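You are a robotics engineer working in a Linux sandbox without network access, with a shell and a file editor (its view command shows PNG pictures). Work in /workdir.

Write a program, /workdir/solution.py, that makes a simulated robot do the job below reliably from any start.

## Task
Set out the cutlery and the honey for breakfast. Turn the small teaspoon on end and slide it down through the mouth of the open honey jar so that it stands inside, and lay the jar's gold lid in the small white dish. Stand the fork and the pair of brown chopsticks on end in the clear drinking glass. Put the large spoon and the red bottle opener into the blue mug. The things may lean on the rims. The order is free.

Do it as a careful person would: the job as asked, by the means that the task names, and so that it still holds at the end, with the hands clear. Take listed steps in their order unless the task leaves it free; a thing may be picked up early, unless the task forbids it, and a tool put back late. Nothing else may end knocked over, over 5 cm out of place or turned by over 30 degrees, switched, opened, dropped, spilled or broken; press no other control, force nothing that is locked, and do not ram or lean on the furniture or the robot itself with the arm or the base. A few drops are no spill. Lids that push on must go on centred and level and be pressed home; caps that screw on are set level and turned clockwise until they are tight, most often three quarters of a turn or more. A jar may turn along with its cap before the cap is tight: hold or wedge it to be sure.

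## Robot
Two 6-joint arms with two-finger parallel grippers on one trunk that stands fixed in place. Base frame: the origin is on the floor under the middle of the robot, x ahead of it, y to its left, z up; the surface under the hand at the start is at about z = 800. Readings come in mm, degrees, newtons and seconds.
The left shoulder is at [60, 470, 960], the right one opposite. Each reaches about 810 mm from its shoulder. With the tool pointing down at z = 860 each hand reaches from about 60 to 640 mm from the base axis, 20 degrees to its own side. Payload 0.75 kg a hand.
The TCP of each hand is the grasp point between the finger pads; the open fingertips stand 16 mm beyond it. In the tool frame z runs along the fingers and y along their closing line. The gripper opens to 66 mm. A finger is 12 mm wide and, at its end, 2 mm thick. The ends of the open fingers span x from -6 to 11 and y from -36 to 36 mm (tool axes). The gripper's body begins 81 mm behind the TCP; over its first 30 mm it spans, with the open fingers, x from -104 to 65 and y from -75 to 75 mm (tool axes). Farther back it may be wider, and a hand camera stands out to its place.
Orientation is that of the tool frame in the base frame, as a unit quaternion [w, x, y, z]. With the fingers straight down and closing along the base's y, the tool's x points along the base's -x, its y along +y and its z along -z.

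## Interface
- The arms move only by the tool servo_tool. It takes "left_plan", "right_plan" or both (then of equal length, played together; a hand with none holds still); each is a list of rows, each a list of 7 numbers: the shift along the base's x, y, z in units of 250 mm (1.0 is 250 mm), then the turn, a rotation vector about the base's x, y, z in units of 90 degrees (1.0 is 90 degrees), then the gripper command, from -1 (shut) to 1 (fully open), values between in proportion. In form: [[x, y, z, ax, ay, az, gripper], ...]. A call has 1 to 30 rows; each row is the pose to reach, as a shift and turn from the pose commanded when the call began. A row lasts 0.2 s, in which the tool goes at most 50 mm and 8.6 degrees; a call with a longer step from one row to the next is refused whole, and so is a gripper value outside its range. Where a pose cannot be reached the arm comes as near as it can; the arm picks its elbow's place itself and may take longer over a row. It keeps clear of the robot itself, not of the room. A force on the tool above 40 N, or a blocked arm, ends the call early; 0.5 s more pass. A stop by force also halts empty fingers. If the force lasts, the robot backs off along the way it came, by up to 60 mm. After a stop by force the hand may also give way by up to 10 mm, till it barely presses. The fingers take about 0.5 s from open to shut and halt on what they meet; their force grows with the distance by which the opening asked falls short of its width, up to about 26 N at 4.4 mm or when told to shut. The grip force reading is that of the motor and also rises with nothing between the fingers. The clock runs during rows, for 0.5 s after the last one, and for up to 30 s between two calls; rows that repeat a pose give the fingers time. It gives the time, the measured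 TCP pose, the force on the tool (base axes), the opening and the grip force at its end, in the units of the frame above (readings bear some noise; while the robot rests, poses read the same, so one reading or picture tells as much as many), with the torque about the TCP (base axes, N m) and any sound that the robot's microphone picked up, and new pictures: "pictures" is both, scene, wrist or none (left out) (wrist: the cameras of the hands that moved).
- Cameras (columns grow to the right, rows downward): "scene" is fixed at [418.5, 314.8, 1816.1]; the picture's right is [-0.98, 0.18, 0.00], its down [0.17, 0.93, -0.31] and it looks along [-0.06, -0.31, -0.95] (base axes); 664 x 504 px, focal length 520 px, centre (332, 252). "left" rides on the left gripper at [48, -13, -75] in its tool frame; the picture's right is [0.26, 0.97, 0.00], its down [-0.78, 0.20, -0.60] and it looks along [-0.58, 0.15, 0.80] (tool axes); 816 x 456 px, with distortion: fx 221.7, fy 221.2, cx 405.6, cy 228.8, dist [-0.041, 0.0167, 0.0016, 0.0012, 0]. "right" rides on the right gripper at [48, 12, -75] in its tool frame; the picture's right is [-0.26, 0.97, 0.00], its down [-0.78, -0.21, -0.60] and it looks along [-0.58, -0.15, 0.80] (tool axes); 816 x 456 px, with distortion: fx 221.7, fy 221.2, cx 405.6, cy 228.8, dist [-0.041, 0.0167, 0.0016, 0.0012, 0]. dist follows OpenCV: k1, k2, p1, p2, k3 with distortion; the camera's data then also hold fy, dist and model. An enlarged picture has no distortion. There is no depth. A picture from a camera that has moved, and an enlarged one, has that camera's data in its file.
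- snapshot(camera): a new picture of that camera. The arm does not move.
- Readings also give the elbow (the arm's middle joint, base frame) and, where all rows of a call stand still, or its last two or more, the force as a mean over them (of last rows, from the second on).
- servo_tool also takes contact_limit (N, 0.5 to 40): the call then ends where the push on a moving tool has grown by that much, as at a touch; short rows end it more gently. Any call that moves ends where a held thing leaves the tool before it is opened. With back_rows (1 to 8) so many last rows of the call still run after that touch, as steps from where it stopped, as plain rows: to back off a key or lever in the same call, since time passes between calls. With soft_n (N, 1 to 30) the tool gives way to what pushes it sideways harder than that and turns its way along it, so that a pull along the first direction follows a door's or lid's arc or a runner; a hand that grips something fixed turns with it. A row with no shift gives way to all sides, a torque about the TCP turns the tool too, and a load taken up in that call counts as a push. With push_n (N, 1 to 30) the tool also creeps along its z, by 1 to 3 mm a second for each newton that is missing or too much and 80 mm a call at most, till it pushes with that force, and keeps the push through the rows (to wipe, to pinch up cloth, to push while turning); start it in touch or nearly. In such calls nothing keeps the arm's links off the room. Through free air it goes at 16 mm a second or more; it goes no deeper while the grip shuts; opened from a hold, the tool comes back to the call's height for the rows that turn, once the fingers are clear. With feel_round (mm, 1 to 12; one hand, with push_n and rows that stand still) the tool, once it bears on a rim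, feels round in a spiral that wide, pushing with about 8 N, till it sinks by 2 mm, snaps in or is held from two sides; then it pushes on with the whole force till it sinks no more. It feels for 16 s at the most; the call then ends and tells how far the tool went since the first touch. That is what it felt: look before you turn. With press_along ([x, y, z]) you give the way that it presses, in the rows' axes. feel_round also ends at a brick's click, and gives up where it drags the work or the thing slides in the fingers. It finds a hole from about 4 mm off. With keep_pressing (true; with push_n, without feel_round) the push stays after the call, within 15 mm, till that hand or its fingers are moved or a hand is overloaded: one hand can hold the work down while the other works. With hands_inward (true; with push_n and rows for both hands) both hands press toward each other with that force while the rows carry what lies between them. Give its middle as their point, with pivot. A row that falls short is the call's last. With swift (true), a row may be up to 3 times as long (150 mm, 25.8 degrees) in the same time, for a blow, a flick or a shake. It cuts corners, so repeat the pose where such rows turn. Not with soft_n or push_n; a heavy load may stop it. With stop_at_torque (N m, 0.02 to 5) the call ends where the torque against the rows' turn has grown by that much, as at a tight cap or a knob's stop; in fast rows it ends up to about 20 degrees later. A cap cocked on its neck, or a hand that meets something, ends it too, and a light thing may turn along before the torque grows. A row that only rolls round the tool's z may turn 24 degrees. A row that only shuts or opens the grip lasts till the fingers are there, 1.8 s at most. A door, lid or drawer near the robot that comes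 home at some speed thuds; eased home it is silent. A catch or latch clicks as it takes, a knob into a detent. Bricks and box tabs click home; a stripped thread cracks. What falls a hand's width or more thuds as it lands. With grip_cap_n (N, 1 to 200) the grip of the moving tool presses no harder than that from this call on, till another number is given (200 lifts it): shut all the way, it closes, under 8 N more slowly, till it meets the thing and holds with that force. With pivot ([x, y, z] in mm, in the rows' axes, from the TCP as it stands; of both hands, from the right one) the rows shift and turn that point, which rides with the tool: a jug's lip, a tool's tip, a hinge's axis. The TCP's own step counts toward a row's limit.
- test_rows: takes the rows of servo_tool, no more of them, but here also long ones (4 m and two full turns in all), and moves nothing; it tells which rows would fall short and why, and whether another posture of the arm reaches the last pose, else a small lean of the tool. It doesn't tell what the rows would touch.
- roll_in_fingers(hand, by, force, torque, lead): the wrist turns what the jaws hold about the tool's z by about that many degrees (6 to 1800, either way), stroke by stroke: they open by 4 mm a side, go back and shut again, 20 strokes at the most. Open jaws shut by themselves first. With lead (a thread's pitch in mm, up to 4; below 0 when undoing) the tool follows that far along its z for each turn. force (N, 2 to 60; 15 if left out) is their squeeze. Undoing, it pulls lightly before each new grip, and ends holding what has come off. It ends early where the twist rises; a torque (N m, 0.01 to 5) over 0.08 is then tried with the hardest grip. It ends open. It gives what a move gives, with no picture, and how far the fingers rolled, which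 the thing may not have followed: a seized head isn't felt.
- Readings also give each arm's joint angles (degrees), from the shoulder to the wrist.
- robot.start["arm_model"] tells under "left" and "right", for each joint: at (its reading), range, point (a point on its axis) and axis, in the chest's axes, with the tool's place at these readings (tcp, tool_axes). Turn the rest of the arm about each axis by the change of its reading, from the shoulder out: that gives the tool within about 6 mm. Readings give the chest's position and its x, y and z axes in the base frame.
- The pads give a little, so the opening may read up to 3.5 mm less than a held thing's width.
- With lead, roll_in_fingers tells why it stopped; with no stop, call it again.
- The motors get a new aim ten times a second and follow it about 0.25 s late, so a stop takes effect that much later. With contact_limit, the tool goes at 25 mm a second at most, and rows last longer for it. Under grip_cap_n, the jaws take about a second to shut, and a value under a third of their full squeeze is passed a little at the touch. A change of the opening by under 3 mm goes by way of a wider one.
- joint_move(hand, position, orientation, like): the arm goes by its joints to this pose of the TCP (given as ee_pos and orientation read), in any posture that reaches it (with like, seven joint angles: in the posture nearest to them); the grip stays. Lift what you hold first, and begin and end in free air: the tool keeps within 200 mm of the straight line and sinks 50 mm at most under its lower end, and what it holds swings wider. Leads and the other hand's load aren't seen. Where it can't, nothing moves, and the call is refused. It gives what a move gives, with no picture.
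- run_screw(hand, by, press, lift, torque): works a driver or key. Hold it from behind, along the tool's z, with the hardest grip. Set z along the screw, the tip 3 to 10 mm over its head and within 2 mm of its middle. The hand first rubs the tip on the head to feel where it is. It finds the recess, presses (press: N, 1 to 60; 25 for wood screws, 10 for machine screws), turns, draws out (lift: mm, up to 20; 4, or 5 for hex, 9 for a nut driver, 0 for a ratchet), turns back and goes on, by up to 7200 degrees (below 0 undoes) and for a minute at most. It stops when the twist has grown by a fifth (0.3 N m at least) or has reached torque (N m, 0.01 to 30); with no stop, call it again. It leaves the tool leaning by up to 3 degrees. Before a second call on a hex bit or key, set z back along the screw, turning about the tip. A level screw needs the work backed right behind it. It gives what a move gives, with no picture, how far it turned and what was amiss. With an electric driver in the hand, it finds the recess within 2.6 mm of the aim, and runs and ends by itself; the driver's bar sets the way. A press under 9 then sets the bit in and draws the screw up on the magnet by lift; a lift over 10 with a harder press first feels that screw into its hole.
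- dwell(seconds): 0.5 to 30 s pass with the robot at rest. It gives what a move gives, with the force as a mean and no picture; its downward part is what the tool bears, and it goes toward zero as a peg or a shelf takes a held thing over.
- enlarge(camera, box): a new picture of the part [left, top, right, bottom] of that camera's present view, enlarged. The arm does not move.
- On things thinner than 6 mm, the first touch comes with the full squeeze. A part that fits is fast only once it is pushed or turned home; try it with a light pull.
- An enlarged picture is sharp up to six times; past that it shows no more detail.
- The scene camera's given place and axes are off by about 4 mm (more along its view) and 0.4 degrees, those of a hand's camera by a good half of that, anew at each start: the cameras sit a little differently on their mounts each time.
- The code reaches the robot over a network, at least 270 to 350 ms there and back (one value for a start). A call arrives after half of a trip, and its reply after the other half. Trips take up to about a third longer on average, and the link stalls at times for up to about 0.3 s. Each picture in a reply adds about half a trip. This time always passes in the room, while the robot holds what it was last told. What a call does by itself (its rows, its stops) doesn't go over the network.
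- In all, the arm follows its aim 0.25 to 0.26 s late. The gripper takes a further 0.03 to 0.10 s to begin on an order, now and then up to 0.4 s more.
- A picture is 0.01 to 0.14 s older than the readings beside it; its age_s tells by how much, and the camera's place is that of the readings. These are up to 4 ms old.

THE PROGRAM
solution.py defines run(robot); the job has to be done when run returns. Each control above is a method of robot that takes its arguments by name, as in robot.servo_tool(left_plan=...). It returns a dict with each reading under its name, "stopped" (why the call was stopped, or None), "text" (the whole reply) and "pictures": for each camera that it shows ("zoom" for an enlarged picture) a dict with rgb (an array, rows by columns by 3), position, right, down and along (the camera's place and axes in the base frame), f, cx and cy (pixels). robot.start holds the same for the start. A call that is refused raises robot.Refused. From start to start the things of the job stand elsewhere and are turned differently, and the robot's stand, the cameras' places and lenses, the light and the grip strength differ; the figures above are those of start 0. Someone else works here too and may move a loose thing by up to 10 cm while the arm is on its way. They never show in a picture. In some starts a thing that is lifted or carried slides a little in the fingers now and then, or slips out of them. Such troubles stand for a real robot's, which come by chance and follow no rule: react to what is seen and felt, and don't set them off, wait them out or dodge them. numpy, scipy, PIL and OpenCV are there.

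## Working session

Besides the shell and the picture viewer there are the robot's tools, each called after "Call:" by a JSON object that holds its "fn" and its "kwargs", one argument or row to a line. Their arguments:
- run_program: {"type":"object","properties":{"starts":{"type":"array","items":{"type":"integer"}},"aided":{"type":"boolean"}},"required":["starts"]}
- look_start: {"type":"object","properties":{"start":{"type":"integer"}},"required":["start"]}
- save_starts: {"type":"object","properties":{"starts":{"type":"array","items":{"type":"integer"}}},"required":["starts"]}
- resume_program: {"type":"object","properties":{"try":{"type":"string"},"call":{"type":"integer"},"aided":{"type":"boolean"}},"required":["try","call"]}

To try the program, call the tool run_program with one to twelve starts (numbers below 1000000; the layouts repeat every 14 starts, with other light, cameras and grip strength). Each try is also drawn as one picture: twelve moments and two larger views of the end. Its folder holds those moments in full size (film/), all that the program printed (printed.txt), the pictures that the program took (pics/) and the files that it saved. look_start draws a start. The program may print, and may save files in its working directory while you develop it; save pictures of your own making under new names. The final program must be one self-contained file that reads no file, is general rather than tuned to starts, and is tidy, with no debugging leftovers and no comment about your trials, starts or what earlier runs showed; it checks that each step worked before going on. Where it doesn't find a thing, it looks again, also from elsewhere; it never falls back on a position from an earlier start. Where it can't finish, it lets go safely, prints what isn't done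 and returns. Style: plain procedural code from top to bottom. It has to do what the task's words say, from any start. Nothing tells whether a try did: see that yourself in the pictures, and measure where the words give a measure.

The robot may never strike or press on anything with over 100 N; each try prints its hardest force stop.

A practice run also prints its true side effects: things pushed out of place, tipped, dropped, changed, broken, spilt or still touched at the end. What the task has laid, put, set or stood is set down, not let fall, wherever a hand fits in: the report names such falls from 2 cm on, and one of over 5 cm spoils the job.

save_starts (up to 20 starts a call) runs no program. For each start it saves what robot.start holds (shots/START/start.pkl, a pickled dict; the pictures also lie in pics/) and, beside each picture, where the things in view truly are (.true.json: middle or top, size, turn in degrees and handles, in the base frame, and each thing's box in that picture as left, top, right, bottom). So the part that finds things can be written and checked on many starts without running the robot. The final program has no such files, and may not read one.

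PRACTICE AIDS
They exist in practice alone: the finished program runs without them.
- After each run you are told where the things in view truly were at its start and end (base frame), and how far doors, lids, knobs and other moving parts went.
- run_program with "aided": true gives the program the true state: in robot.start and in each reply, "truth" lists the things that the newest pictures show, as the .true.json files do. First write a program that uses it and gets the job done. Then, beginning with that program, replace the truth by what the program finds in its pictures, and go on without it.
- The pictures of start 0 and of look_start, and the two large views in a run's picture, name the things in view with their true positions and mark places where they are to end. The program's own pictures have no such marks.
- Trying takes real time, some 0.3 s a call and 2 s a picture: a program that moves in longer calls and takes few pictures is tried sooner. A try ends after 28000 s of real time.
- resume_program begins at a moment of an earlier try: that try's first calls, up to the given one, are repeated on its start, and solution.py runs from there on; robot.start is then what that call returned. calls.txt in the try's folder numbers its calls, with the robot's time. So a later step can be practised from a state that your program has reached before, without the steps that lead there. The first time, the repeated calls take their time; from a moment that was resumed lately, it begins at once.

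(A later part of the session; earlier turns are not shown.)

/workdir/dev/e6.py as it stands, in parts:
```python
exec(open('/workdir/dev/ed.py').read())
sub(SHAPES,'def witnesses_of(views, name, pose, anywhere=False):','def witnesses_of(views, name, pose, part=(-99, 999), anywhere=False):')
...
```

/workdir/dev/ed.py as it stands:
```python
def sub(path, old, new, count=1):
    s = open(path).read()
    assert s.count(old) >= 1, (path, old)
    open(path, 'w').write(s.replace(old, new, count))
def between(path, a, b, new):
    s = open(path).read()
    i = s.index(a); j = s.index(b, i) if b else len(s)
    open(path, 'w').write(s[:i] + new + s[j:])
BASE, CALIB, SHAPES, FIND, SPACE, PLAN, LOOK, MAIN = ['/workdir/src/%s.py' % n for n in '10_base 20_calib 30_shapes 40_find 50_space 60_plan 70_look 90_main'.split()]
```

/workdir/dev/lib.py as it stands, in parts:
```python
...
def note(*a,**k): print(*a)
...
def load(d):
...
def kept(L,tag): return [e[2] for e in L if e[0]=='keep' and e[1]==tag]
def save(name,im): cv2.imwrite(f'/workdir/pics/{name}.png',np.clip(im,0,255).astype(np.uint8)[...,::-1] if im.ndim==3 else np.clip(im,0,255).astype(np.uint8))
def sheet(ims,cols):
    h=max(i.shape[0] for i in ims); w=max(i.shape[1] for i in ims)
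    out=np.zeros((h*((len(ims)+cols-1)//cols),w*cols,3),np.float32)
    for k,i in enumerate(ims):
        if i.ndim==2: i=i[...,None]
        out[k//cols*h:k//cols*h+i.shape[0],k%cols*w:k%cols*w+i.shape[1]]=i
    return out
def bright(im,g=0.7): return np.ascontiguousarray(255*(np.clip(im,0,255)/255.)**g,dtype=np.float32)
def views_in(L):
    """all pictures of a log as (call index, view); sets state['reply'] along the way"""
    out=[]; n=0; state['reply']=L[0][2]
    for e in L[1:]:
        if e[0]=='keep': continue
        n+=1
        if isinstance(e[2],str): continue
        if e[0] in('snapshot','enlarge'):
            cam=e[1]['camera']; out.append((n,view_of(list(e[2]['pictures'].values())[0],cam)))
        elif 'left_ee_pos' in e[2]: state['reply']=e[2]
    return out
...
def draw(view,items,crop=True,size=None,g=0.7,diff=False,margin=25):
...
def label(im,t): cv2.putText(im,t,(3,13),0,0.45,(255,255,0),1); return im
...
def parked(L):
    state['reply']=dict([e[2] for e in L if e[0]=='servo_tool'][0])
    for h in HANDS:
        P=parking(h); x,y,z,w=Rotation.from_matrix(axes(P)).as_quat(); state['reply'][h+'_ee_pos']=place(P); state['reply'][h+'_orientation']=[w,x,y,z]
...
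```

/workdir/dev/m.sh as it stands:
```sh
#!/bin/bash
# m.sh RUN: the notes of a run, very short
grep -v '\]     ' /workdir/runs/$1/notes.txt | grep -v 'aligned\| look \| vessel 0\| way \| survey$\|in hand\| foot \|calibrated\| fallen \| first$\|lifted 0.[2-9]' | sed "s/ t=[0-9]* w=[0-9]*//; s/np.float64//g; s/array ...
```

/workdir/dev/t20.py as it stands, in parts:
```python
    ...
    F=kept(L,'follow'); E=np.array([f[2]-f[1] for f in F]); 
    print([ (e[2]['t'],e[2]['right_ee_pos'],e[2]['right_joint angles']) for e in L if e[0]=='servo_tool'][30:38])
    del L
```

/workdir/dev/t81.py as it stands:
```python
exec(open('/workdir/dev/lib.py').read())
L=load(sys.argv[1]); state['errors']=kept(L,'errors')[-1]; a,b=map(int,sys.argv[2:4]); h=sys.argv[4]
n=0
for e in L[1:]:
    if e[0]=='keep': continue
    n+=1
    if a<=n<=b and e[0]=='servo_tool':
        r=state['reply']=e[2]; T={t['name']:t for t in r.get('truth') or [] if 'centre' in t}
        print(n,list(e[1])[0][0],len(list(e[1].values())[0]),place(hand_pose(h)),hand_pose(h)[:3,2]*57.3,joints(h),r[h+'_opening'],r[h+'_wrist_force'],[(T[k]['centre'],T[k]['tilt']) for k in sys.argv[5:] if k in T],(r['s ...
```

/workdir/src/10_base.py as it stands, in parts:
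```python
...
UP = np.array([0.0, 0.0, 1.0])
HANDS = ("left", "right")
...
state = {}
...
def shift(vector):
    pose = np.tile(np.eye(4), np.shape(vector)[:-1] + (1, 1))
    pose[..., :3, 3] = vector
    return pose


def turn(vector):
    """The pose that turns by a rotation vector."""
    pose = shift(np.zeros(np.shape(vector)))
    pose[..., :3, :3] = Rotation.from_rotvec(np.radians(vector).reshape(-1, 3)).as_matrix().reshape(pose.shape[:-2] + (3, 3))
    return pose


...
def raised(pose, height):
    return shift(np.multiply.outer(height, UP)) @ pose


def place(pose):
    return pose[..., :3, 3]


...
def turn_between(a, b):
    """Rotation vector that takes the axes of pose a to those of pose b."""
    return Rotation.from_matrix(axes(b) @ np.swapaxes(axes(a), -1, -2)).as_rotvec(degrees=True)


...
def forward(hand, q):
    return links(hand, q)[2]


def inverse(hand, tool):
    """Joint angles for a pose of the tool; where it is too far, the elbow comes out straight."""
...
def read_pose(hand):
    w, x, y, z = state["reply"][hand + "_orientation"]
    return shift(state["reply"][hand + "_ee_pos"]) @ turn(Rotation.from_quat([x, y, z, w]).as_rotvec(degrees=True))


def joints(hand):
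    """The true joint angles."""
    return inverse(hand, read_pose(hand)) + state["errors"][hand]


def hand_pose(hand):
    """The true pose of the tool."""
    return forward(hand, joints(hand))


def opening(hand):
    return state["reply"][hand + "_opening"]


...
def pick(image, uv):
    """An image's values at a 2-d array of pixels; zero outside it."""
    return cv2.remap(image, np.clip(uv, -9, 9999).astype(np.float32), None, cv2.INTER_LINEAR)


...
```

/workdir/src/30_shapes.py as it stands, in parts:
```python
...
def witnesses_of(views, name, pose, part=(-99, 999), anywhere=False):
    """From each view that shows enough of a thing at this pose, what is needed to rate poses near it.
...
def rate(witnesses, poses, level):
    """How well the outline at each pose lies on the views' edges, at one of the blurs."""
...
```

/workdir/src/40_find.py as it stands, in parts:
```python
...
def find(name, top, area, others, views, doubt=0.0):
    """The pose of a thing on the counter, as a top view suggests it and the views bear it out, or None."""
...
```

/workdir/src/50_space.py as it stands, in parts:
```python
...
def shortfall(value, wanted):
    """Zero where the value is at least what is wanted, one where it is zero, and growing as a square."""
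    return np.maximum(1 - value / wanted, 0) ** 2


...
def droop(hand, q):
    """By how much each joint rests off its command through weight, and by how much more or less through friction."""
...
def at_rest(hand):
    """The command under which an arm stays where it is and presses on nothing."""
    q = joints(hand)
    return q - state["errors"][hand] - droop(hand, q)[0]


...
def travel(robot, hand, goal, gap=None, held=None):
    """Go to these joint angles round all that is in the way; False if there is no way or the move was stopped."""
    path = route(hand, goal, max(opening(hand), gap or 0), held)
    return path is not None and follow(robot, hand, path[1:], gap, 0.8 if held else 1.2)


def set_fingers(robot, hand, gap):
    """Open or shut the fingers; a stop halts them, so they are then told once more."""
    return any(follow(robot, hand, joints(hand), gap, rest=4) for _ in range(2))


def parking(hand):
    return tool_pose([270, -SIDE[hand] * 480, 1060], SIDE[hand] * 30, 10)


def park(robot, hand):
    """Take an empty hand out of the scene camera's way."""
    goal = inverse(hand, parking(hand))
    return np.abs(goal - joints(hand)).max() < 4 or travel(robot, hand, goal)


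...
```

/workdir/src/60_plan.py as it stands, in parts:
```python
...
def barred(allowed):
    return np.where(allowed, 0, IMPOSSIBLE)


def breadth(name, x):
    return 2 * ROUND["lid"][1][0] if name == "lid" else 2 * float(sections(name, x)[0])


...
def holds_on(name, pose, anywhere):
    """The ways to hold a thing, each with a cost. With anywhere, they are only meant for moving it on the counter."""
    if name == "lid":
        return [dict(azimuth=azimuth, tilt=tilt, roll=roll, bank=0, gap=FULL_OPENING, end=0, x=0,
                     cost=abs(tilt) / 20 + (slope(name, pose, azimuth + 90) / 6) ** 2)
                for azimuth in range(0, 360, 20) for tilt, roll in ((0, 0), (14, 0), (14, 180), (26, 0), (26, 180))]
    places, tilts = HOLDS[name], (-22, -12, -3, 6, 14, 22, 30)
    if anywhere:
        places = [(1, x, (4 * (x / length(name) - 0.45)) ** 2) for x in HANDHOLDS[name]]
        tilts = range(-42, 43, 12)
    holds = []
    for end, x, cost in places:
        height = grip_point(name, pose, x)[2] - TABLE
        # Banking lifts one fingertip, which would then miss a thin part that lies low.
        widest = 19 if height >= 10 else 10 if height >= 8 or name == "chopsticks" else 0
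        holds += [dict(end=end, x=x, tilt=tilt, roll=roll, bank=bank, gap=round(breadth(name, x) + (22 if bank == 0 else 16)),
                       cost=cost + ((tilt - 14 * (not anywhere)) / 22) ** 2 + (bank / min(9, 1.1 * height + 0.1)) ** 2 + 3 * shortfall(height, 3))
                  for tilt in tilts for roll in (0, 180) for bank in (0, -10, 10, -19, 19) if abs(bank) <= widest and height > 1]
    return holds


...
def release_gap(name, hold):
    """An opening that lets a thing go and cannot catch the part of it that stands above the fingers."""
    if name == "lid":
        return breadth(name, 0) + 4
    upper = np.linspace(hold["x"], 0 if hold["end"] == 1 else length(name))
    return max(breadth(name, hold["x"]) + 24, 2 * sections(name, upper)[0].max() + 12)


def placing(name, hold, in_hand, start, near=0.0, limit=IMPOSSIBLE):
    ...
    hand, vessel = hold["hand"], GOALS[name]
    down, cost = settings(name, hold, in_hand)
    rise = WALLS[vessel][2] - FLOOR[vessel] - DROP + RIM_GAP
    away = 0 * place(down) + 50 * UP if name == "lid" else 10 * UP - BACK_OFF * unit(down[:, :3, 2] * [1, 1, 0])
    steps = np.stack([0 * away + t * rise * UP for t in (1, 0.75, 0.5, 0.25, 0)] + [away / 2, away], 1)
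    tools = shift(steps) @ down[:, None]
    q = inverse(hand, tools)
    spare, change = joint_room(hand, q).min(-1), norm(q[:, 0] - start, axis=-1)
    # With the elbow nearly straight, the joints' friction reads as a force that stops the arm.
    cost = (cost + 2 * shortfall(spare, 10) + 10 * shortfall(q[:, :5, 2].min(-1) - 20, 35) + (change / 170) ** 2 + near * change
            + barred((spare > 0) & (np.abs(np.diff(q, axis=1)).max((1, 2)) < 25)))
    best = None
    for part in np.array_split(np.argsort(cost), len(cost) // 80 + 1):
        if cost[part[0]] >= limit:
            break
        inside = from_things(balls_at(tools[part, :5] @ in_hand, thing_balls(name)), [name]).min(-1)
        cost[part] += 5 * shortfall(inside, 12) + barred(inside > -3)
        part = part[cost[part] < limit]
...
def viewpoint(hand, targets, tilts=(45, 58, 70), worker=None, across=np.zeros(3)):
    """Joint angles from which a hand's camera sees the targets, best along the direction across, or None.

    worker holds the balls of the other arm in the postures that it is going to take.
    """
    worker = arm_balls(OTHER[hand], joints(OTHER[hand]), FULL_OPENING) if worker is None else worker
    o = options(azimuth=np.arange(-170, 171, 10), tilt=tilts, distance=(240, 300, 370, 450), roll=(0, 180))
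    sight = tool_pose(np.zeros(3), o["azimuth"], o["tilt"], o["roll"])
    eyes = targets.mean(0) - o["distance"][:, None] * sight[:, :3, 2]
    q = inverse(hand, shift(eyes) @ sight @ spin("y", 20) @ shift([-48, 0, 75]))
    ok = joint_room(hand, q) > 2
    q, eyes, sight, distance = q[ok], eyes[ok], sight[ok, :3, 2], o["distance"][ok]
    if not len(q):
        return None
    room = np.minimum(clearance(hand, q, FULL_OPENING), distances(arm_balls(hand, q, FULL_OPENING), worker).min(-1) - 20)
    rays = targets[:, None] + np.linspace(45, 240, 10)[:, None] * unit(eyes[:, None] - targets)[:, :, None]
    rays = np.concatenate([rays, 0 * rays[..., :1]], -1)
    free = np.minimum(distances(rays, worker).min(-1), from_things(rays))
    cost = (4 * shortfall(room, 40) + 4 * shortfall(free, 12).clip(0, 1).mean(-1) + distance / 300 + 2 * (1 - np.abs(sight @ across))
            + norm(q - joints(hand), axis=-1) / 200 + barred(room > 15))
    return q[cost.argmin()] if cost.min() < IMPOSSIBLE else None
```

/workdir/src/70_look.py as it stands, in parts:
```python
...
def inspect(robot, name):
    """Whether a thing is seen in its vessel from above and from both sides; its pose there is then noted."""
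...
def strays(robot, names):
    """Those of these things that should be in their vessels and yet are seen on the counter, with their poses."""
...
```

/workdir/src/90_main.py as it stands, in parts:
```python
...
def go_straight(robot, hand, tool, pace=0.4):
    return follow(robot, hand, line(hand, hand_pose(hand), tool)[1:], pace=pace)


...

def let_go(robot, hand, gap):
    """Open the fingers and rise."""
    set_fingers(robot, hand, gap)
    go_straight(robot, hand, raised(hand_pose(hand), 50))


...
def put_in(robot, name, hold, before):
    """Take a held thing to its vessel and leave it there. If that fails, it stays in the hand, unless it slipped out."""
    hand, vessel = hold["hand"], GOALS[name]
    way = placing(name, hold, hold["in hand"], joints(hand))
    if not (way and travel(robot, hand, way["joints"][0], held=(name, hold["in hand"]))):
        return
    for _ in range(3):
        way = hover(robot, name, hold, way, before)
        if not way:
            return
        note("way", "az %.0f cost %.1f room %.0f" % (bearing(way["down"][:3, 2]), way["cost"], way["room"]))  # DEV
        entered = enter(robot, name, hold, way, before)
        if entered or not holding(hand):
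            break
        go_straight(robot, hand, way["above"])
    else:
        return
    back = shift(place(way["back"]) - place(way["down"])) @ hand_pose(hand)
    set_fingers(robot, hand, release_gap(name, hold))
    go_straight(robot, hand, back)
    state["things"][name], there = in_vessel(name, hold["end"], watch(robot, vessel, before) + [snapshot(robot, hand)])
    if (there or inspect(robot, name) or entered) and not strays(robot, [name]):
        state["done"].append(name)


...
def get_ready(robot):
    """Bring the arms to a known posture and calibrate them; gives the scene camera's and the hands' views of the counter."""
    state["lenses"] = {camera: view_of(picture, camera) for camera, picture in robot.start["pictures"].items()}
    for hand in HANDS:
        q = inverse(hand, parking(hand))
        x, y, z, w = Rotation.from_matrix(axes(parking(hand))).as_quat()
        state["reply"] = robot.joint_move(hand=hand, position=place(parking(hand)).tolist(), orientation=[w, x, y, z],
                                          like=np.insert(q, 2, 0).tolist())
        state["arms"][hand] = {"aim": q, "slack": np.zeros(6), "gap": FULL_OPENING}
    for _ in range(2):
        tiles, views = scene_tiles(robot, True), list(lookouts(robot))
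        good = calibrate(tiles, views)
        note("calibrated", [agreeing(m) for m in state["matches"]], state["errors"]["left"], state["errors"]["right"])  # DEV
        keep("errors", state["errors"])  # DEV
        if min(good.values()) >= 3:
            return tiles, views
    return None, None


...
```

```bash
cd /workdir && cat > dev/t83.py <<'EOF'
exec(open('/workdir/dev/lib.py').read())
np.set_printoptions(precision=2)
L=load(sys.argv[1]); state['errors']=kept(L,'errors')[-1]; a,b=map(int,sys.argv[2:4]); h=sys.argv[4]
n=0; aim=parking(h)
for e in L[1:]:
    if e[0]=='keep': continue
    n+=1
    if e[0]=='servo_tool' and h+'_plan' in e[1]:
        r=state['reply']=e[2]; row=np.array(e[1][h+'_plan'][-1])
        aim=shift(place(aim)+row[:3]*250)@turn(row[3:6]*90)@shift(-place(aim))@aim
        if r['stopped']: aim=forward(h,at_rest(h))
        if a<=n<=b: print(n,row[:3]*250,'aim-rest',inverse(h,aim)-at_rest(h),'fric',droop(h,joints(h))[1][1:3],np.array(r[h+'_joint angles']), r['text'][:r['text'].find('\n')][:120] if 'short' in r['text'] else '')
EOF
OMP_NUM_THREADS=1 python3 dev/t83.py 016_start59 92 106 right
```

```text
95 [ 189.57  456.03 -140.31] aim-rest [-0.08  0.45 -0.97  0.55  1.17 -0.12] fric [1.11 0.42] [ 44.4  49.    0.   41.8  12.8  79.6 -48.6] 
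97 [-12.74   7.01 -72.33] aim-rest [-0.08  0.09  0.73  0.26  0.61  0.21] fric [1.11 0.42] [ 45.9  51.7   0.   49.3  13.1  70.4 -48.2] 
99 [  1.59  -2.21 -17.15] aim-rest [-0.24 -0.11  0.81  0.28  0.47 -0.64] fric [1.11 0.42] [ 46.   52.6   0.   51.2  12.8  67.7 -48.8] 
100 [  2.84  -0.83 -11.82] aim-rest [-0.55  0.08  0.97  0.63  0.39 -0.59] fric [1.12 0.42] [ 46.   53.3   0.   51.7  13.1  66.1 -49.5] 
101 [1.11 6.45 6.13] aim-rest [-0.12 -0.27  0.59  0.41  0.07 -0.2 ] fric [1.12 0.42] [ 46.1  53.6   0.   51.   12.7  66.1 -49.3] 
102 [ 0. -0. -0.] aim-rest [-0.15  0.32  0.77  0.27  0.58 -0.29] fric [1.12 0.42] [ 46.1  52.9   0.   50.9  12.8  65.6 -49.3] 
103 [-2.75 -4.97 40.22] aim-rest [-0.46 -2.33 -0.65  0.5   1.57 -0.12] fric [1.11 0.42] [ 46.1  52.5   0.   50.4  12.6  70.2 -48.5] 
```

```bash
cd /workdir && cat > /tmp/e.py <<'EOF'
exec(open('/workdir/dev/ed.py').read())
sub(PLAN, """    if name == "lid":
        return shift(bottom + 3 * UP) @""", """    if name == "lid":
        # Any deeper, and the opened fingers would wedge in the dish.
        return shift(bottom + 7 * UP) @""")
sub(PLAN, """            + norm(q - joints(hand), axis=-1) / 200 + barred(room > 15))""", """            + norm(q - joints(hand), axis=-1) / 200 + 4 * outstretched(q) + barred(room > 15))""")
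sub(PLAN, """    # With the elbow nearly straight, the joints' friction reads as a force that stops the arm.
    cost = (cost + 2 * shortfall(spare, 10) + 10 * shortfall(q[:, :5, 2].min(-1) - 20, 35) +""", """    cost = (cost + 2 * shortfall(spare, 10) + 10 * outstretched(q[:, :5]).max(-1) +""")
sub(PLAN, """def breadth(name, x):""", '''def outstretched(q):
    """Grows as the elbow straightens; there the joints' friction reads as a force that stops the arm."""
    return shortfall(q[..., 2] - 20, 35)


def breadth(name, x):''')
sub(SPACE, "    return np.abs(goal - joints(hand)).max() < 4 or travel(robot, hand, goal)", "    return any(np.abs(goal - joints(hand)).max() < 4 or travel(robot, hand, goal) for _ in range(2))")
sub(MAIN, '''def let_go(robot, hand, gap):
    """Open the fingers and rise."""
    set_fingers(robot, hand, gap)
    go_straight(robot, hand, raised(hand_pose(hand), 50))
''', '''def let_go(robot, hand, gap, away=50 * UP):
    """Open the fingers, though not so far that they press on something, and draw the hand away."""
    back = shift(away) @ hand_pose(hand)
    set_fingers(robot, hand, gap)
    if opening(hand) < gap - 0.7:
        note("blocked", opening(hand), gap)  # DEV
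        set_fingers(robot, hand, opening(hand) - 0.5)
    go_straight(robot, hand, back)
''')
sub(MAIN, '''    back = shift(place(way["back"]) - place(way["down"])) @ hand_pose(hand)
    set_fingers(robot, hand, release_gap(name, hold))
    go_straight(robot, hand, back)
''', '''    let_go(robot, hand, release_gap(name, hold), place(way["back"]) - place(way["down"]))
''')
sub(MAIN, '''    if (there or inspect(robot, name) or entered) and not strays(robot, [name]):
        state["done"].append(name)
''', '''    state["seen inside"][name] = there or inspect(robot, name)
    if (state["seen inside"][name] or entered) and not strays(robot, [name]):
        state["done"].append(name)
''')
EOF
python3 /tmp/e.py; dev/m.sh 016_start61 | grep -v 'strays\|swing [0-9]$' | sed -n '4,40p'; echo;  dev/m.sh 016_start57 | grep -v 'strays\|swing [0-9]$' | sed -n '4,18p'; python3 dev/t75.py $(ls runs | grep '^016'); python3 dev/t77.py $(ls runs | grep '^016')
```

```text
[76] teaspoon e1 x 27 t 14 r 180 b 0 right c 2.4
[87] shut 7.3 9.0
[112] in vessel teaspoon 0.18 err[6.2 1.2 1.4]
[120] bottle opener e1 x 30 t 14 r 0 b 0 right c 0.5
[131] shut 21.5 23.6
[157] in vessel bottle opener 0.33 err[ 1.6 -0.6 2. ]
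[165] large spoon e-1 x 112 t 6 r 180 b 0 right c 5.8
[176] shut 4.7 6.9
[180] swing 67
[196] examined large spoon 0.47 -3 [ 1.6 -0.6 57.3] err[ 5. 0.4 -0.3]
[196] large spoon e-1 x 112 t 6 r 180 b 0 right c 5.8
[207] shut 5.0 6.9
[211] swing 65
[228] examined large spoon 0.47 -1 [ 0.8 -14.2 55.5] err[ 5.2 0.5 -0.3]
[228] large spoon e-1 x 112 t 6 r 180 b 0 right c 6.9
[239] shut 3.6 6.9
[243] swing 66
[259] examined large spoon 0.48 -1 [ 0.7 -15.2 55.2] err[ 5.1 -0.4 -0.3]
[259] large spoon e-1 x 112 t 6 r 180 b 0 right c 6.1
[275] shut 4.9 6.9
[297] in vessel large spoon 0.21 err[ 2.1 -5.8 1. ]
[305] fork e1 x 84 t 6 r 180 b 0 left c 0.5
[316] shut 6.9 6.9
[354] in vessel fork 0.20 err[ 2.3 -1.7 2.2]
[362] chopsticks e1 x 112 t 14 r 0 b 0 left c 2.6
[373] shut 11.2 12.8
[396] in vessel chopsticks 0.22 err[ 8.2 -1.6 -1.7]
[404] spent joint 2/4s enlar 143/311s servo 208/896s snaps 51/121s cpu 193 MB 277

[76] teaspoon e1 x 18 t 6 r 180 b 0 right c 2.8
[88] shut 8.2 9.4
[93] stopped servo_tool stopped in row 10 right the held thing left the tool; the commanded pose is now the me
[105] examined teaspoon 0.32 -2 [ 0.9 -20.1 53.6] err[-1.1 0.4 -1.1]
[105] teaspoon e1 x 27 t 22 r 0 b 0 right c 1.6
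[125] examined teaspoon 0.35 0 [ 0.3 16.3 54.9] err[-1.1 2.1 -0.3]
[125] teaspoon e1 x 18 t 6 r 180 b 0 right c 3.1
[137] shut 7.8 9.4
[141] swing 13
[160] in vessel teaspoon 0.15 err[-3.2 -5.5 -3.3]
[168] bottle opener e1 x 30 t 14 r 0 b 0 right c 0.6
[179] shut 21.0 23.6
[202] in vessel bottle opener 0.32 err[-1.8 0.5 -0.4]
[210] large spoon e-1 x 112 t 22 r 180 b 0 right c 5.7
[221] shut 3.1 6.9
16/59 held t78 y-29 r24 z17 | open t50 y-25 z13 | back t50 z13 | end t50 y-25 r32 z13
16/54 held t70 y-16 r26 z18 | open t51 y-37 z11 | back t51 z11 | end t51 y-37 r32 z11
16/55 held t70 y32 r30 z19 | open t52 y19 z13 | back t52 z13 | end t52 y19 r29 z13
16/61 held t71 y-25 r26 z17 | open t53 y-15 z13 | back t53 z13 | end t53 y-15 r31 z13
16/56 held t78 y-5 r18 z14 | open t55 y7 z11 | back t55 z11 | end t55 y7 r30 z11
16/57 held t79 y-2 r22 z15 | open t56 y-2 z11 | back t56 z11 | end t56 y-2 r28 z11
16/60 held t77 y4 r22 z19 | open t56 y4 z11 | back t56 z11 | end t56 y4 r27 z11
16/63 held t80 y-6 r22 z17 | open t56 y0 z11 | back t56 z11 | end t56 y0 r27 z11
16/62 held t80 y18 r18 z16 | open t59 y0 z10 | back t59 z10 | end t59 y0 r24 z10
16/58 held t80 y-8 r20 z18 | open t71 y1 z9 | back t71 z9 | end t71 y1 r11 z9
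16/57 e-1 held el85 y6 r25 z11 | end el46 y3 r38 z5 t47
16/60 e-1 held el76 y-3 r23 z10 | end el46 y9 r38 z5 t47
16/62 e-1 held el78 y20 r18 z7 | end el48 y11 r32 z3 t49
16/59 e-1 held el79 y-9 r24 z9 | end el48 y3 r33 z3 t48
16/56 e-1 held el76 y6 r24 z3 | end el49 y6 r35 z3 t49
16/58 e-1 held el74 y1 r26 z12 | end el49 y2 r34 z2 t48
16/61 e-1 held el74 y-19 r32 z8 | end el50 y-7 r35 z2 t49
16/54 e-1 held el77 y54 r29 z4 | end el58 y82 r36 z2 t60
16/63 e-1 held el76 y10 r29 z10 | end el63 y0 r36 z1 t62
16/55 e1 held el82 y63 r19 z0 | end el73 y63 r23 z0 t76
```

```bash
cd /workdir && OMP_NUM_THREADS=1 python3 dev/t67.py $(ls runs | grep '^016') 2>&1 | cut -c1-260; grep 'in hand' runs/016_start61/notes.txt | sed -n '10,17p' | cut -c1-150; OMP_NUM_THREADS=1 python3 dev/t81.py 016_start61 173 183 right spoon | cut -c1-220
```

```text
6/54 lid; tea; bot; lar; for; cho
6/55 lid; tea; bot; lar; for; cho
6/56 lid; tea; tea; bot; lar; for; cho
6/57 lid; tea OUT(call+5 10s z89 far78 fell27 t13) [x18 t6 r180 b0 o8.2]; tea; bot; lar; for OUT(call+1 2s z60 far1 fell8 t0) [x84 t14 r0 b0 o7.0]; for; cho
6/58 lid; tea; bot OUT(call+5 9s z87 far98 fell64 t0) [x30 t14 r0 b0 o22.0]; bot; lar; for; cho
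6/59 lid; tea SW14 OUT(call+5 13s z146 far86 fell61 t16) [x27 t-12 r180 b0 o1.1]; tea; bot; lar; for; cho
6/60 lid; tea; bot; lar; for; cho
6/61 lid; tea; bot; lar; lar; lar; lar; for; cho
6/62 lid; tea; bot; lar; for; cho
6/63 lid; tea; bot; lar; for; cho
[211 t=462 w=951]  in hand 0.26 0.38 5.0 [-7.5 -0.5  4.1] [  5.8 -30.1  -3.3] err[ 12.7   5.6 -15.2]
[243 t=544 w=1090]  in hand 0.27 0.38 3.6 [-11.8  -0.5   6.1] [ -1.8 -28.6  -6.1] err[ 15.5   8.3 -17.7]
[282 t=642 w=1256]  in hand 0.32 0.32 4.9 [ 0.3 -1.8 -0.3] [ 6.5 -1.3  1.7] err[ 4.7 -1.4 -1.5]
[289 t=652 w=1281]  in hand 0.28 0.28 4.9 [0.6 0.3 0.9] [-6.4  0.9 -1.5] err[ 6.1 -1.6 -1.3]
[320 t=707 w=1383]  in hand 0.35 0.35 6.9 [ 3.9 -0.8 -2.2] [ 4.9 -0.4  1. ] err[3.8 0.1 1.2]
[325 t=718 w=1405]  in hand 0.18 0.22 6.9 [-18.5  -0.7   1.5] [1.6 8.1 0.9] err[ 4.5 -8.1 21.4]
[331 t=736 w=1438]  in hand 0.15 0.19 6.9 [ 0.4 -1.3  2.7] [ 2.5 -6.9 -2.9] err[ 4.2  0.2 21.9]
[336 t=744 w=1454]  in hand 0.07 0.19 6.9 [19.7  1.  -2.4] [-5.3 -0.3  2.4] err[ 4.4 -0.9  1.4]
173 r 4 [ 572.3 -291.   832.8] [ -4.3  -3.9 -57. ] [ 20.1  50.8  53.1  -2.2  81.6 -21.5] 28.2 [7.0, 2.0, 5.4] [([552.0, -304.0, 809.0], 0)] 
174 r 4 [ 570.9 -291.4  819.7] [ -5.1  -4.3 -56.9] [ 20.1  52.2  53.   -2.3  81.2 -21.7] 28.2 [-7.9, -2.3, 4.8] [([552.0, -304.0, 809.0], 0)] 
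175 r 2 [ 571.1 -290.9  820.6] [ -5.2  -4.2 -56.9] [ 20.1  52.2  52.7  -2.2  81.4 -21.7] 28.2 [7.9, 3.5, -0.3] [([552.0, -304.0, 809.0], 0)] 
176 r 5 [ 571.6 -290.7  820.5] [ -5.   -4.1 -56.9] [ 20.1  52.1  52.9  -2.2  81.1 -21.8] 4.7 [19.0, 7.3, 1.7] [([552.0, -304.0, 809.0], 2)] 
177 r 7 [ 570.8 -291.4  851.8] [ -5.3  -4.4 -56.9] [ 20.1  50.3  50.3  -2.3  85.9 -21.4] 4.7 [-2.9, -2.1, -9.8] [([551.0, -305.0, 841.0], 2)] 
181 r 9 [ 573.6 -288.1  834.4] [ -3.7  -3.8 -57.1] [ 20.3  50.7  52.8  -2.3  81.3 -21.6] 4.7 [6.6, 2.1, 6.0] [([554.0, -301.0, 822.0], 1)] 
182 r 5 [ 573.2 -287.9  832.9] [ -3.6  -4.1 -57. ] [ 20.5  50.7  53.1  -2.6  81.  -21.6] 28.9 [7.1, 2.6, 5.3] [([554.0, -301.0, 809.0], 0)] 
183 r 9 [ 570.2 -287.9  880.6] [ -4.2  -3.9 -57. ] [ 20.4  47.8  49.4  -2.2  88.1 -22.2] 28.9 [-3.1, -0.6, -9.4] [([554.0, -301.0, 809.0], 0)] 
```

```bash
cd /workdir && cat > dev/t84.py <<'EOF'
exec(open('/workdir/dev/lib.py').read())
L=load(sys.argv[1]); state['errors']=kept(L,'errors')[-1]; K=[k for k in kept(L,'in hand') if k[0]==sys.argv[2]]; del L
ims=[]
for i in eval(sys.argv[3]):
    name,views,tool,old,pose,things,truth=K[i]; state['things']=things
    for v in views:
        sc=[(lambda w: float(rate(w,p[None],3)[0]) if w else np.nan)(witnesses_of([v],name,tool@old)) for p in (tool@old,pose)]
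        w=witnesses_of([v],name,tool@old)
        ims.append(label(draw(v,[(name,tool@old,(0,255,0)),(name,pose,(255,0,0))],size=(420,380),margin=50),'%s %.2f %.2f n%d'%(v['camera'],*sc,len(w[0]['strokes']) if w else 0)))
save('ih',sheet(ims,3))
EOF
OMP_NUM_THREADS=1 python3 dev/t84.py 016_start61 'large spoon' '[0,1]'
```

```text
(no output)
```

View /workdir/pics/ih.png

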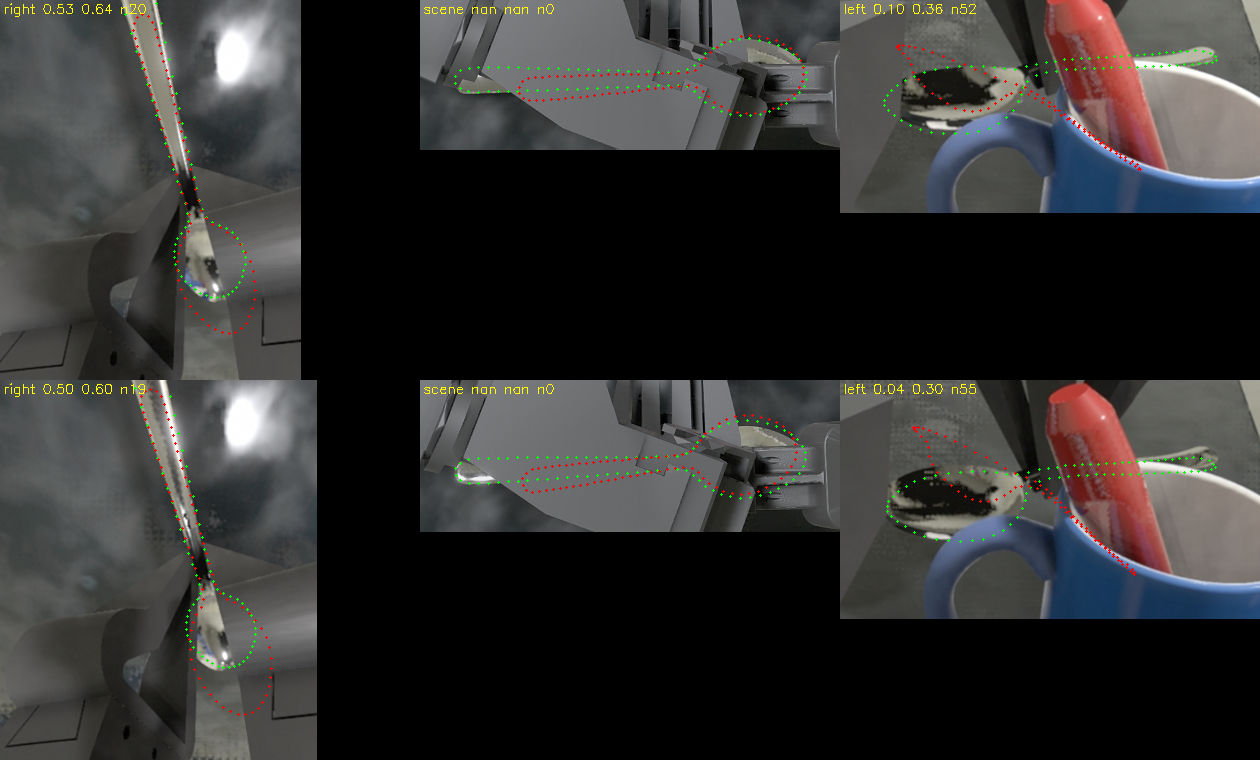

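```bash
cd /workdir && cat > dev/t85.py <<'EOF'
exec(open('/workdir/dev/lib.py').read())
L=load(sys.argv[1]); out=[]
for name,views,*_ in kept(L,'in hand'):
    for v in views:
        if 'before' in v:
            a,b=(x.astype(np.float32).mean(-1) for x in (v['rgb'],v['before']))
            out.append('%s/%s %.1f'%(name[:3],v['camera'][0],np.median(np.abs(a-b)[np.hypot(*np.gradient(cv2.GaussianBlur(b,(0,0),1)))>4])))
print(*out,sep='  ')
print([ (e[1]['box']) for e in L if e[0]=='enlarge' and e[1]['camera']=='scene'][8:40])
EOF
OMP_NUM_THREADS=1 python3 dev/t85.py 016_start61
```

```text
tea/s 3.0  tea/l 15.7  tea/s 3.3  tea/l 16.7  bot/s 22.0  bot/l 15.7  bot/s 22.3  bot/l 15.7  lar/s 12.3  lar/l 10.3  lar/s 12.3  lar/l 16.0  for/s 29.0  for/r 25.0  for/s 19.0  for/r 31.0  for/s 18.3  for/r 24.3  for/s 18.3  for/r 23.7  for/s 18.3  for/r 27.7  cho/s 25.3  cho/r 24.7  cho/s 26.0  cho/r 18.3
[[373, 159, 484, 243], [373, 159, 484, 243], [373, 159, 484, 243], [94, 235, 446, 502], [197, 145, 518, 389], [290, 63, 585, 286], [94, 235, 446, 502], [197, 145, 518, 389], [290, 63, 585, 286], [361, 295, 471, 379], [253, 233, 363, 317], [361, 295, 471, 379], [361, 295, 471, 379], [361, 295, 471, 379], [94, 235, 446, 502], [197, 145, 518, 389], [290, 63, 585, 286], [94, 235, 446, 502], [197, 145, 518, 389], [290, 63, 585, 286], [227, 270, 423, 419], [184, 256, 313, 354], [227, 271, 423, 419], [227, 271, 423, 419], [227, 271, 423, 419], [94, 235, 446, 502], [197, 145, 518, 389], [290, 63, 585, 286], [94, 235, 446, 502], [197, 145, 518, 389], [290, 63, 585, 286], [227, 270, 423, 419]]
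```

```bash
cd /workdir && cat > dev/t86.py <<'EOF'
exec(open('/workdir/dev/lib.py').read())
L=load(sys.argv[1]); state['errors']=kept(L,'errors')[-1]; ims=[]; seen=set()
for name,views,tool,old,pose,things,truth in kept(L,'in hand'):
    if name in seen or not any('before' in v for v in views) or name not in sys.argv[2:]: continue
    seen.add(name)
    for v in views[1:]:
        a,b=(x.astype(np.float32) for x in (v['rgb'],v['before']))
        s,_=cv2.phaseCorrelate(a.mean(-1),b.mean(-1))
        ims+=[cv2.resize(x,(400,270)) for x in (bright(a),bright(b),np.clip(128+1.5*(a-b),0,255))]; label(ims[-1],'%.2f %.2f'%s)
save('ih',sheet(ims,3))
EOF
OMP_NUM_THREADS=1 python3 dev/t86.py 016_start61 fork teaspoon
```

```text
(no output)
```

View /workdir/pics/ih.png

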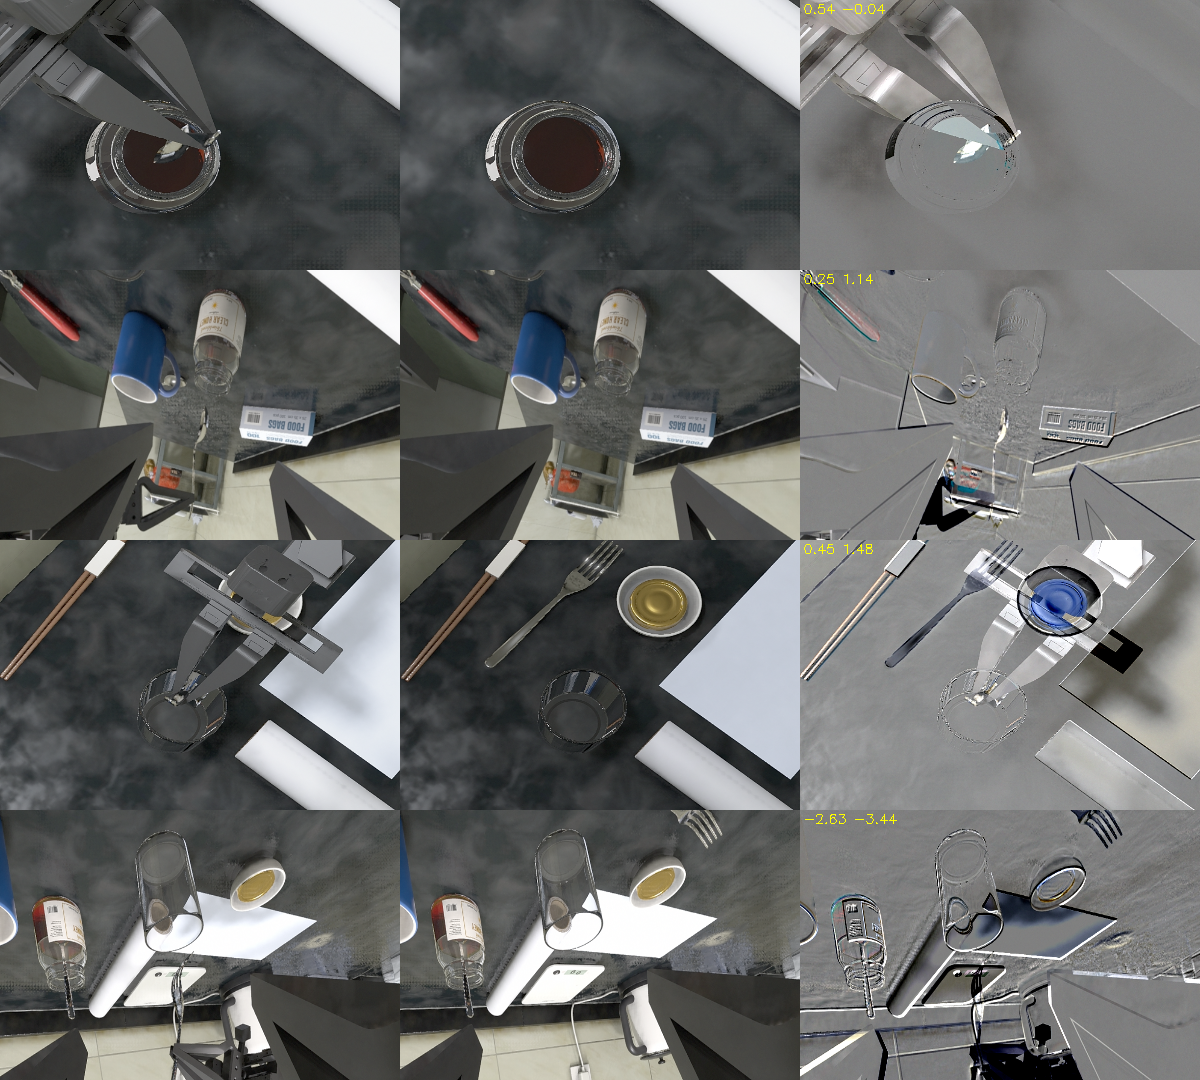

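```bash
cd /workdir && cat > dev/t87.py <<'EOF'
exec(open('/workdir/dev/lib.py').read())
np.set_printoptions(precision=2)
L=load(sys.argv[1]); state['errors']=kept(L,'errors')[-1]; last={}; n=0
for e in L[1:]:
    if e[0]=='keep': continue
    n+=1
    if e[0] in('servo_tool','joint_move'):
        state['reply']=e[2]
        for h in HANDS:
            if h+'_plan' in e[1]: last.pop(h,0)
    if e[0]=='enlarge' and e[1]['camera'] in HANDS:
        h=e[1]['camera']; p=e[2]['pictures']['zoom']; P=read_pose(h)
        if h in last and max(abs(np.subtract(e[1]['box'],last[h][0])))<12: print(n,h,np.subtract(e[1]['box'],last[h][0]),place(P)-place(last[h][1]),turn_between(last[h][1],P),np.subtract(p['position'],last[h][2]['position']),57.3*np.subtract(p['along'],last[h][2]['along']))
        else: last[h]=e[1]['box'],P,p
EOF
OMP_NUM_THREADS=1 python3 dev/t87.py 016_start61
```

```text
55 right [-4  0 -3  0] [-0.4  2.7 -0.9] [ 0.27 -0.11  0.39] [-0.2  1.8 -1.9] [-0.19  0.34  0.24]
67 right [-3  2 -3  2] [-0.6  2.7 -2.9] [ 0.12 -0.16  0.44] [-0.2  1.7 -3.2] [-0.21  0.36  0.15]
103 left [0 0 0 1] [ 0.  -0.4 -0.8] [-0.01  0.15 -0.07] [ 0.  -0.2 -0.9] [-0.01 -0.01 -0.07]
111 left [-1  1  0  2] [ 0.1 -0.3 -1.9] [-0.01  0.15 -0.07] [ 0.3 -0.2 -1.9] [-0.04 -0.01 -0.1 ]
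148 left [0 0 0 1] [ 0.4 -0.2  0.1] [-0.03  0.29  0.05] [ 0.8 -0.3 -0.2] [-0.19  0.01  0.09]
156 left [ 0 -2  2  0] [ 0.6 -0.3 -1.7] [-0.01  0.52  0.05] [ 0.9 -0.2 -1.9] [-0.32  0.04  0.12]
281 left [-1 -1  2  0] [ 0.5 -1.6 -2.3] [-0.17  0.07 -0.06] [ 0.6 -1.4 -2.6] [-0.09 -0.06  0.12]
288 left [-1 -3  3  0] [ 0.6 -1.5 -3.3] [-0.1   0.12 -0.  ] [ 0.8 -1.5 -3.4] [-0.13 -0.05  0.14]
296 left [-1 -4  3  0] [ 0.5 -1.8 -4. ] [-0.09  0.24 -0.12] [ 1.  -1.4 -4.2] [-0.2  -0.03  0.14]
330 right [0 1 0 1] [ 0.   0.6 -0.6] [-0.13  0.06 -0.03] [-0.1  0.8 -0.6] [-0.01  0.01 -0.04]
335 right [ 0  2 -1  1] [-0.3  0.7 -1. ] [-0.18  0.04  0.06] [-0.2  0.9 -0.8] [-0.02  0.02 -0.07]
339 right [ 0  2 -1  1] [-0.3  0.7 -1.2] [-0.18  0.04  0.06] [-0.2  0.9 -0.9] [-0.02  0.03 -0.09]
345 right [ 0  2 -1  1] [-0.4  0.8 -1.4] [-0.18  0.04  0.06] [-0.3  1.  -1.1] [-0.03  0.03 -0.11]
353 right [ 1  2 -1  2] [-0.4  0.9 -1.5] [-0.32  0.1   0.03] [-0.4  1.2 -1.3] [-0.04  0.04 -0.17]
387 right [-1  0  0  0] [ 0.1  0.1 -0.3] [0. 0. 0.] [ 0.   0.4 -0.7] [-0.01  0.   -0.03]
395 right [-1  0  3  2] [ 0.4  0.1 -1.3] [ 0.01  0.07 -0.15] [ 0.3  0.4 -1.6] [ 0.   -0.01 -0.09]
```

```bash
cd /workdir && cat > dev/flow.py <<'EOF'
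def registered(old, new, mode=1):
    a, b = (cv2.cvtColor(rgb, cv2.COLOR_RGB2GRAY) for rgb in (new, old))
    if mode == 1:
        flow = cv2.DISOpticalFlow_create(cv2.DISOPTICAL_FLOW_PRESET_MEDIUM).calc(a, b, None)
        flow = cv2.GaussianBlur(np.clip(flow, -10, 10), (0, 0), 4)
    else:
        flow = np.clip(cv2.calcOpticalFlowFarneback(a, b, None, 0.5, 3, 41, 3, 7, 1.5, 0), -10, 10)
    return pick(old, np.indices(a.shape)[::-1].transpose(1, 2, 0) + flow)
EOF
cat > dev/t86.py <<'EOF'
exec(open('/workdir/dev/lib.py').read()); exec(open('/workdir/dev/flow.py').read())
L=load(sys.argv[1]); state['errors']=kept(L,'errors')[-1]; ims=[]; seen=set()
for name,views,tool,old,pose,things,truth in kept(L,'in hand'):
    if name in seen or not any('before' in v for v in views) or name not in sys.argv[2:]: continue
    seen.add(name)
    for v in views[2:]:
        a=v['rgb'].astype(np.float32); t=time.process_time()
        ims+=[cv2.resize(np.clip(128+1.5*(a-b),0,255)[:,150:660],(420,375)) for b in (v['before'],registered(v['before'],v['rgb'],1),registered(v['before'],v['rgb'],2))]; print(time.process_time()-t)
save('ih',sheet(ims,3))
EOF
OMP_NUM_THREADS=1 python3 dev/t86.py 016_start61 fork teaspoon 'large spoon'
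```

```text
0.3228928819999999
0.37523660400000014
0.27414868299999995
```

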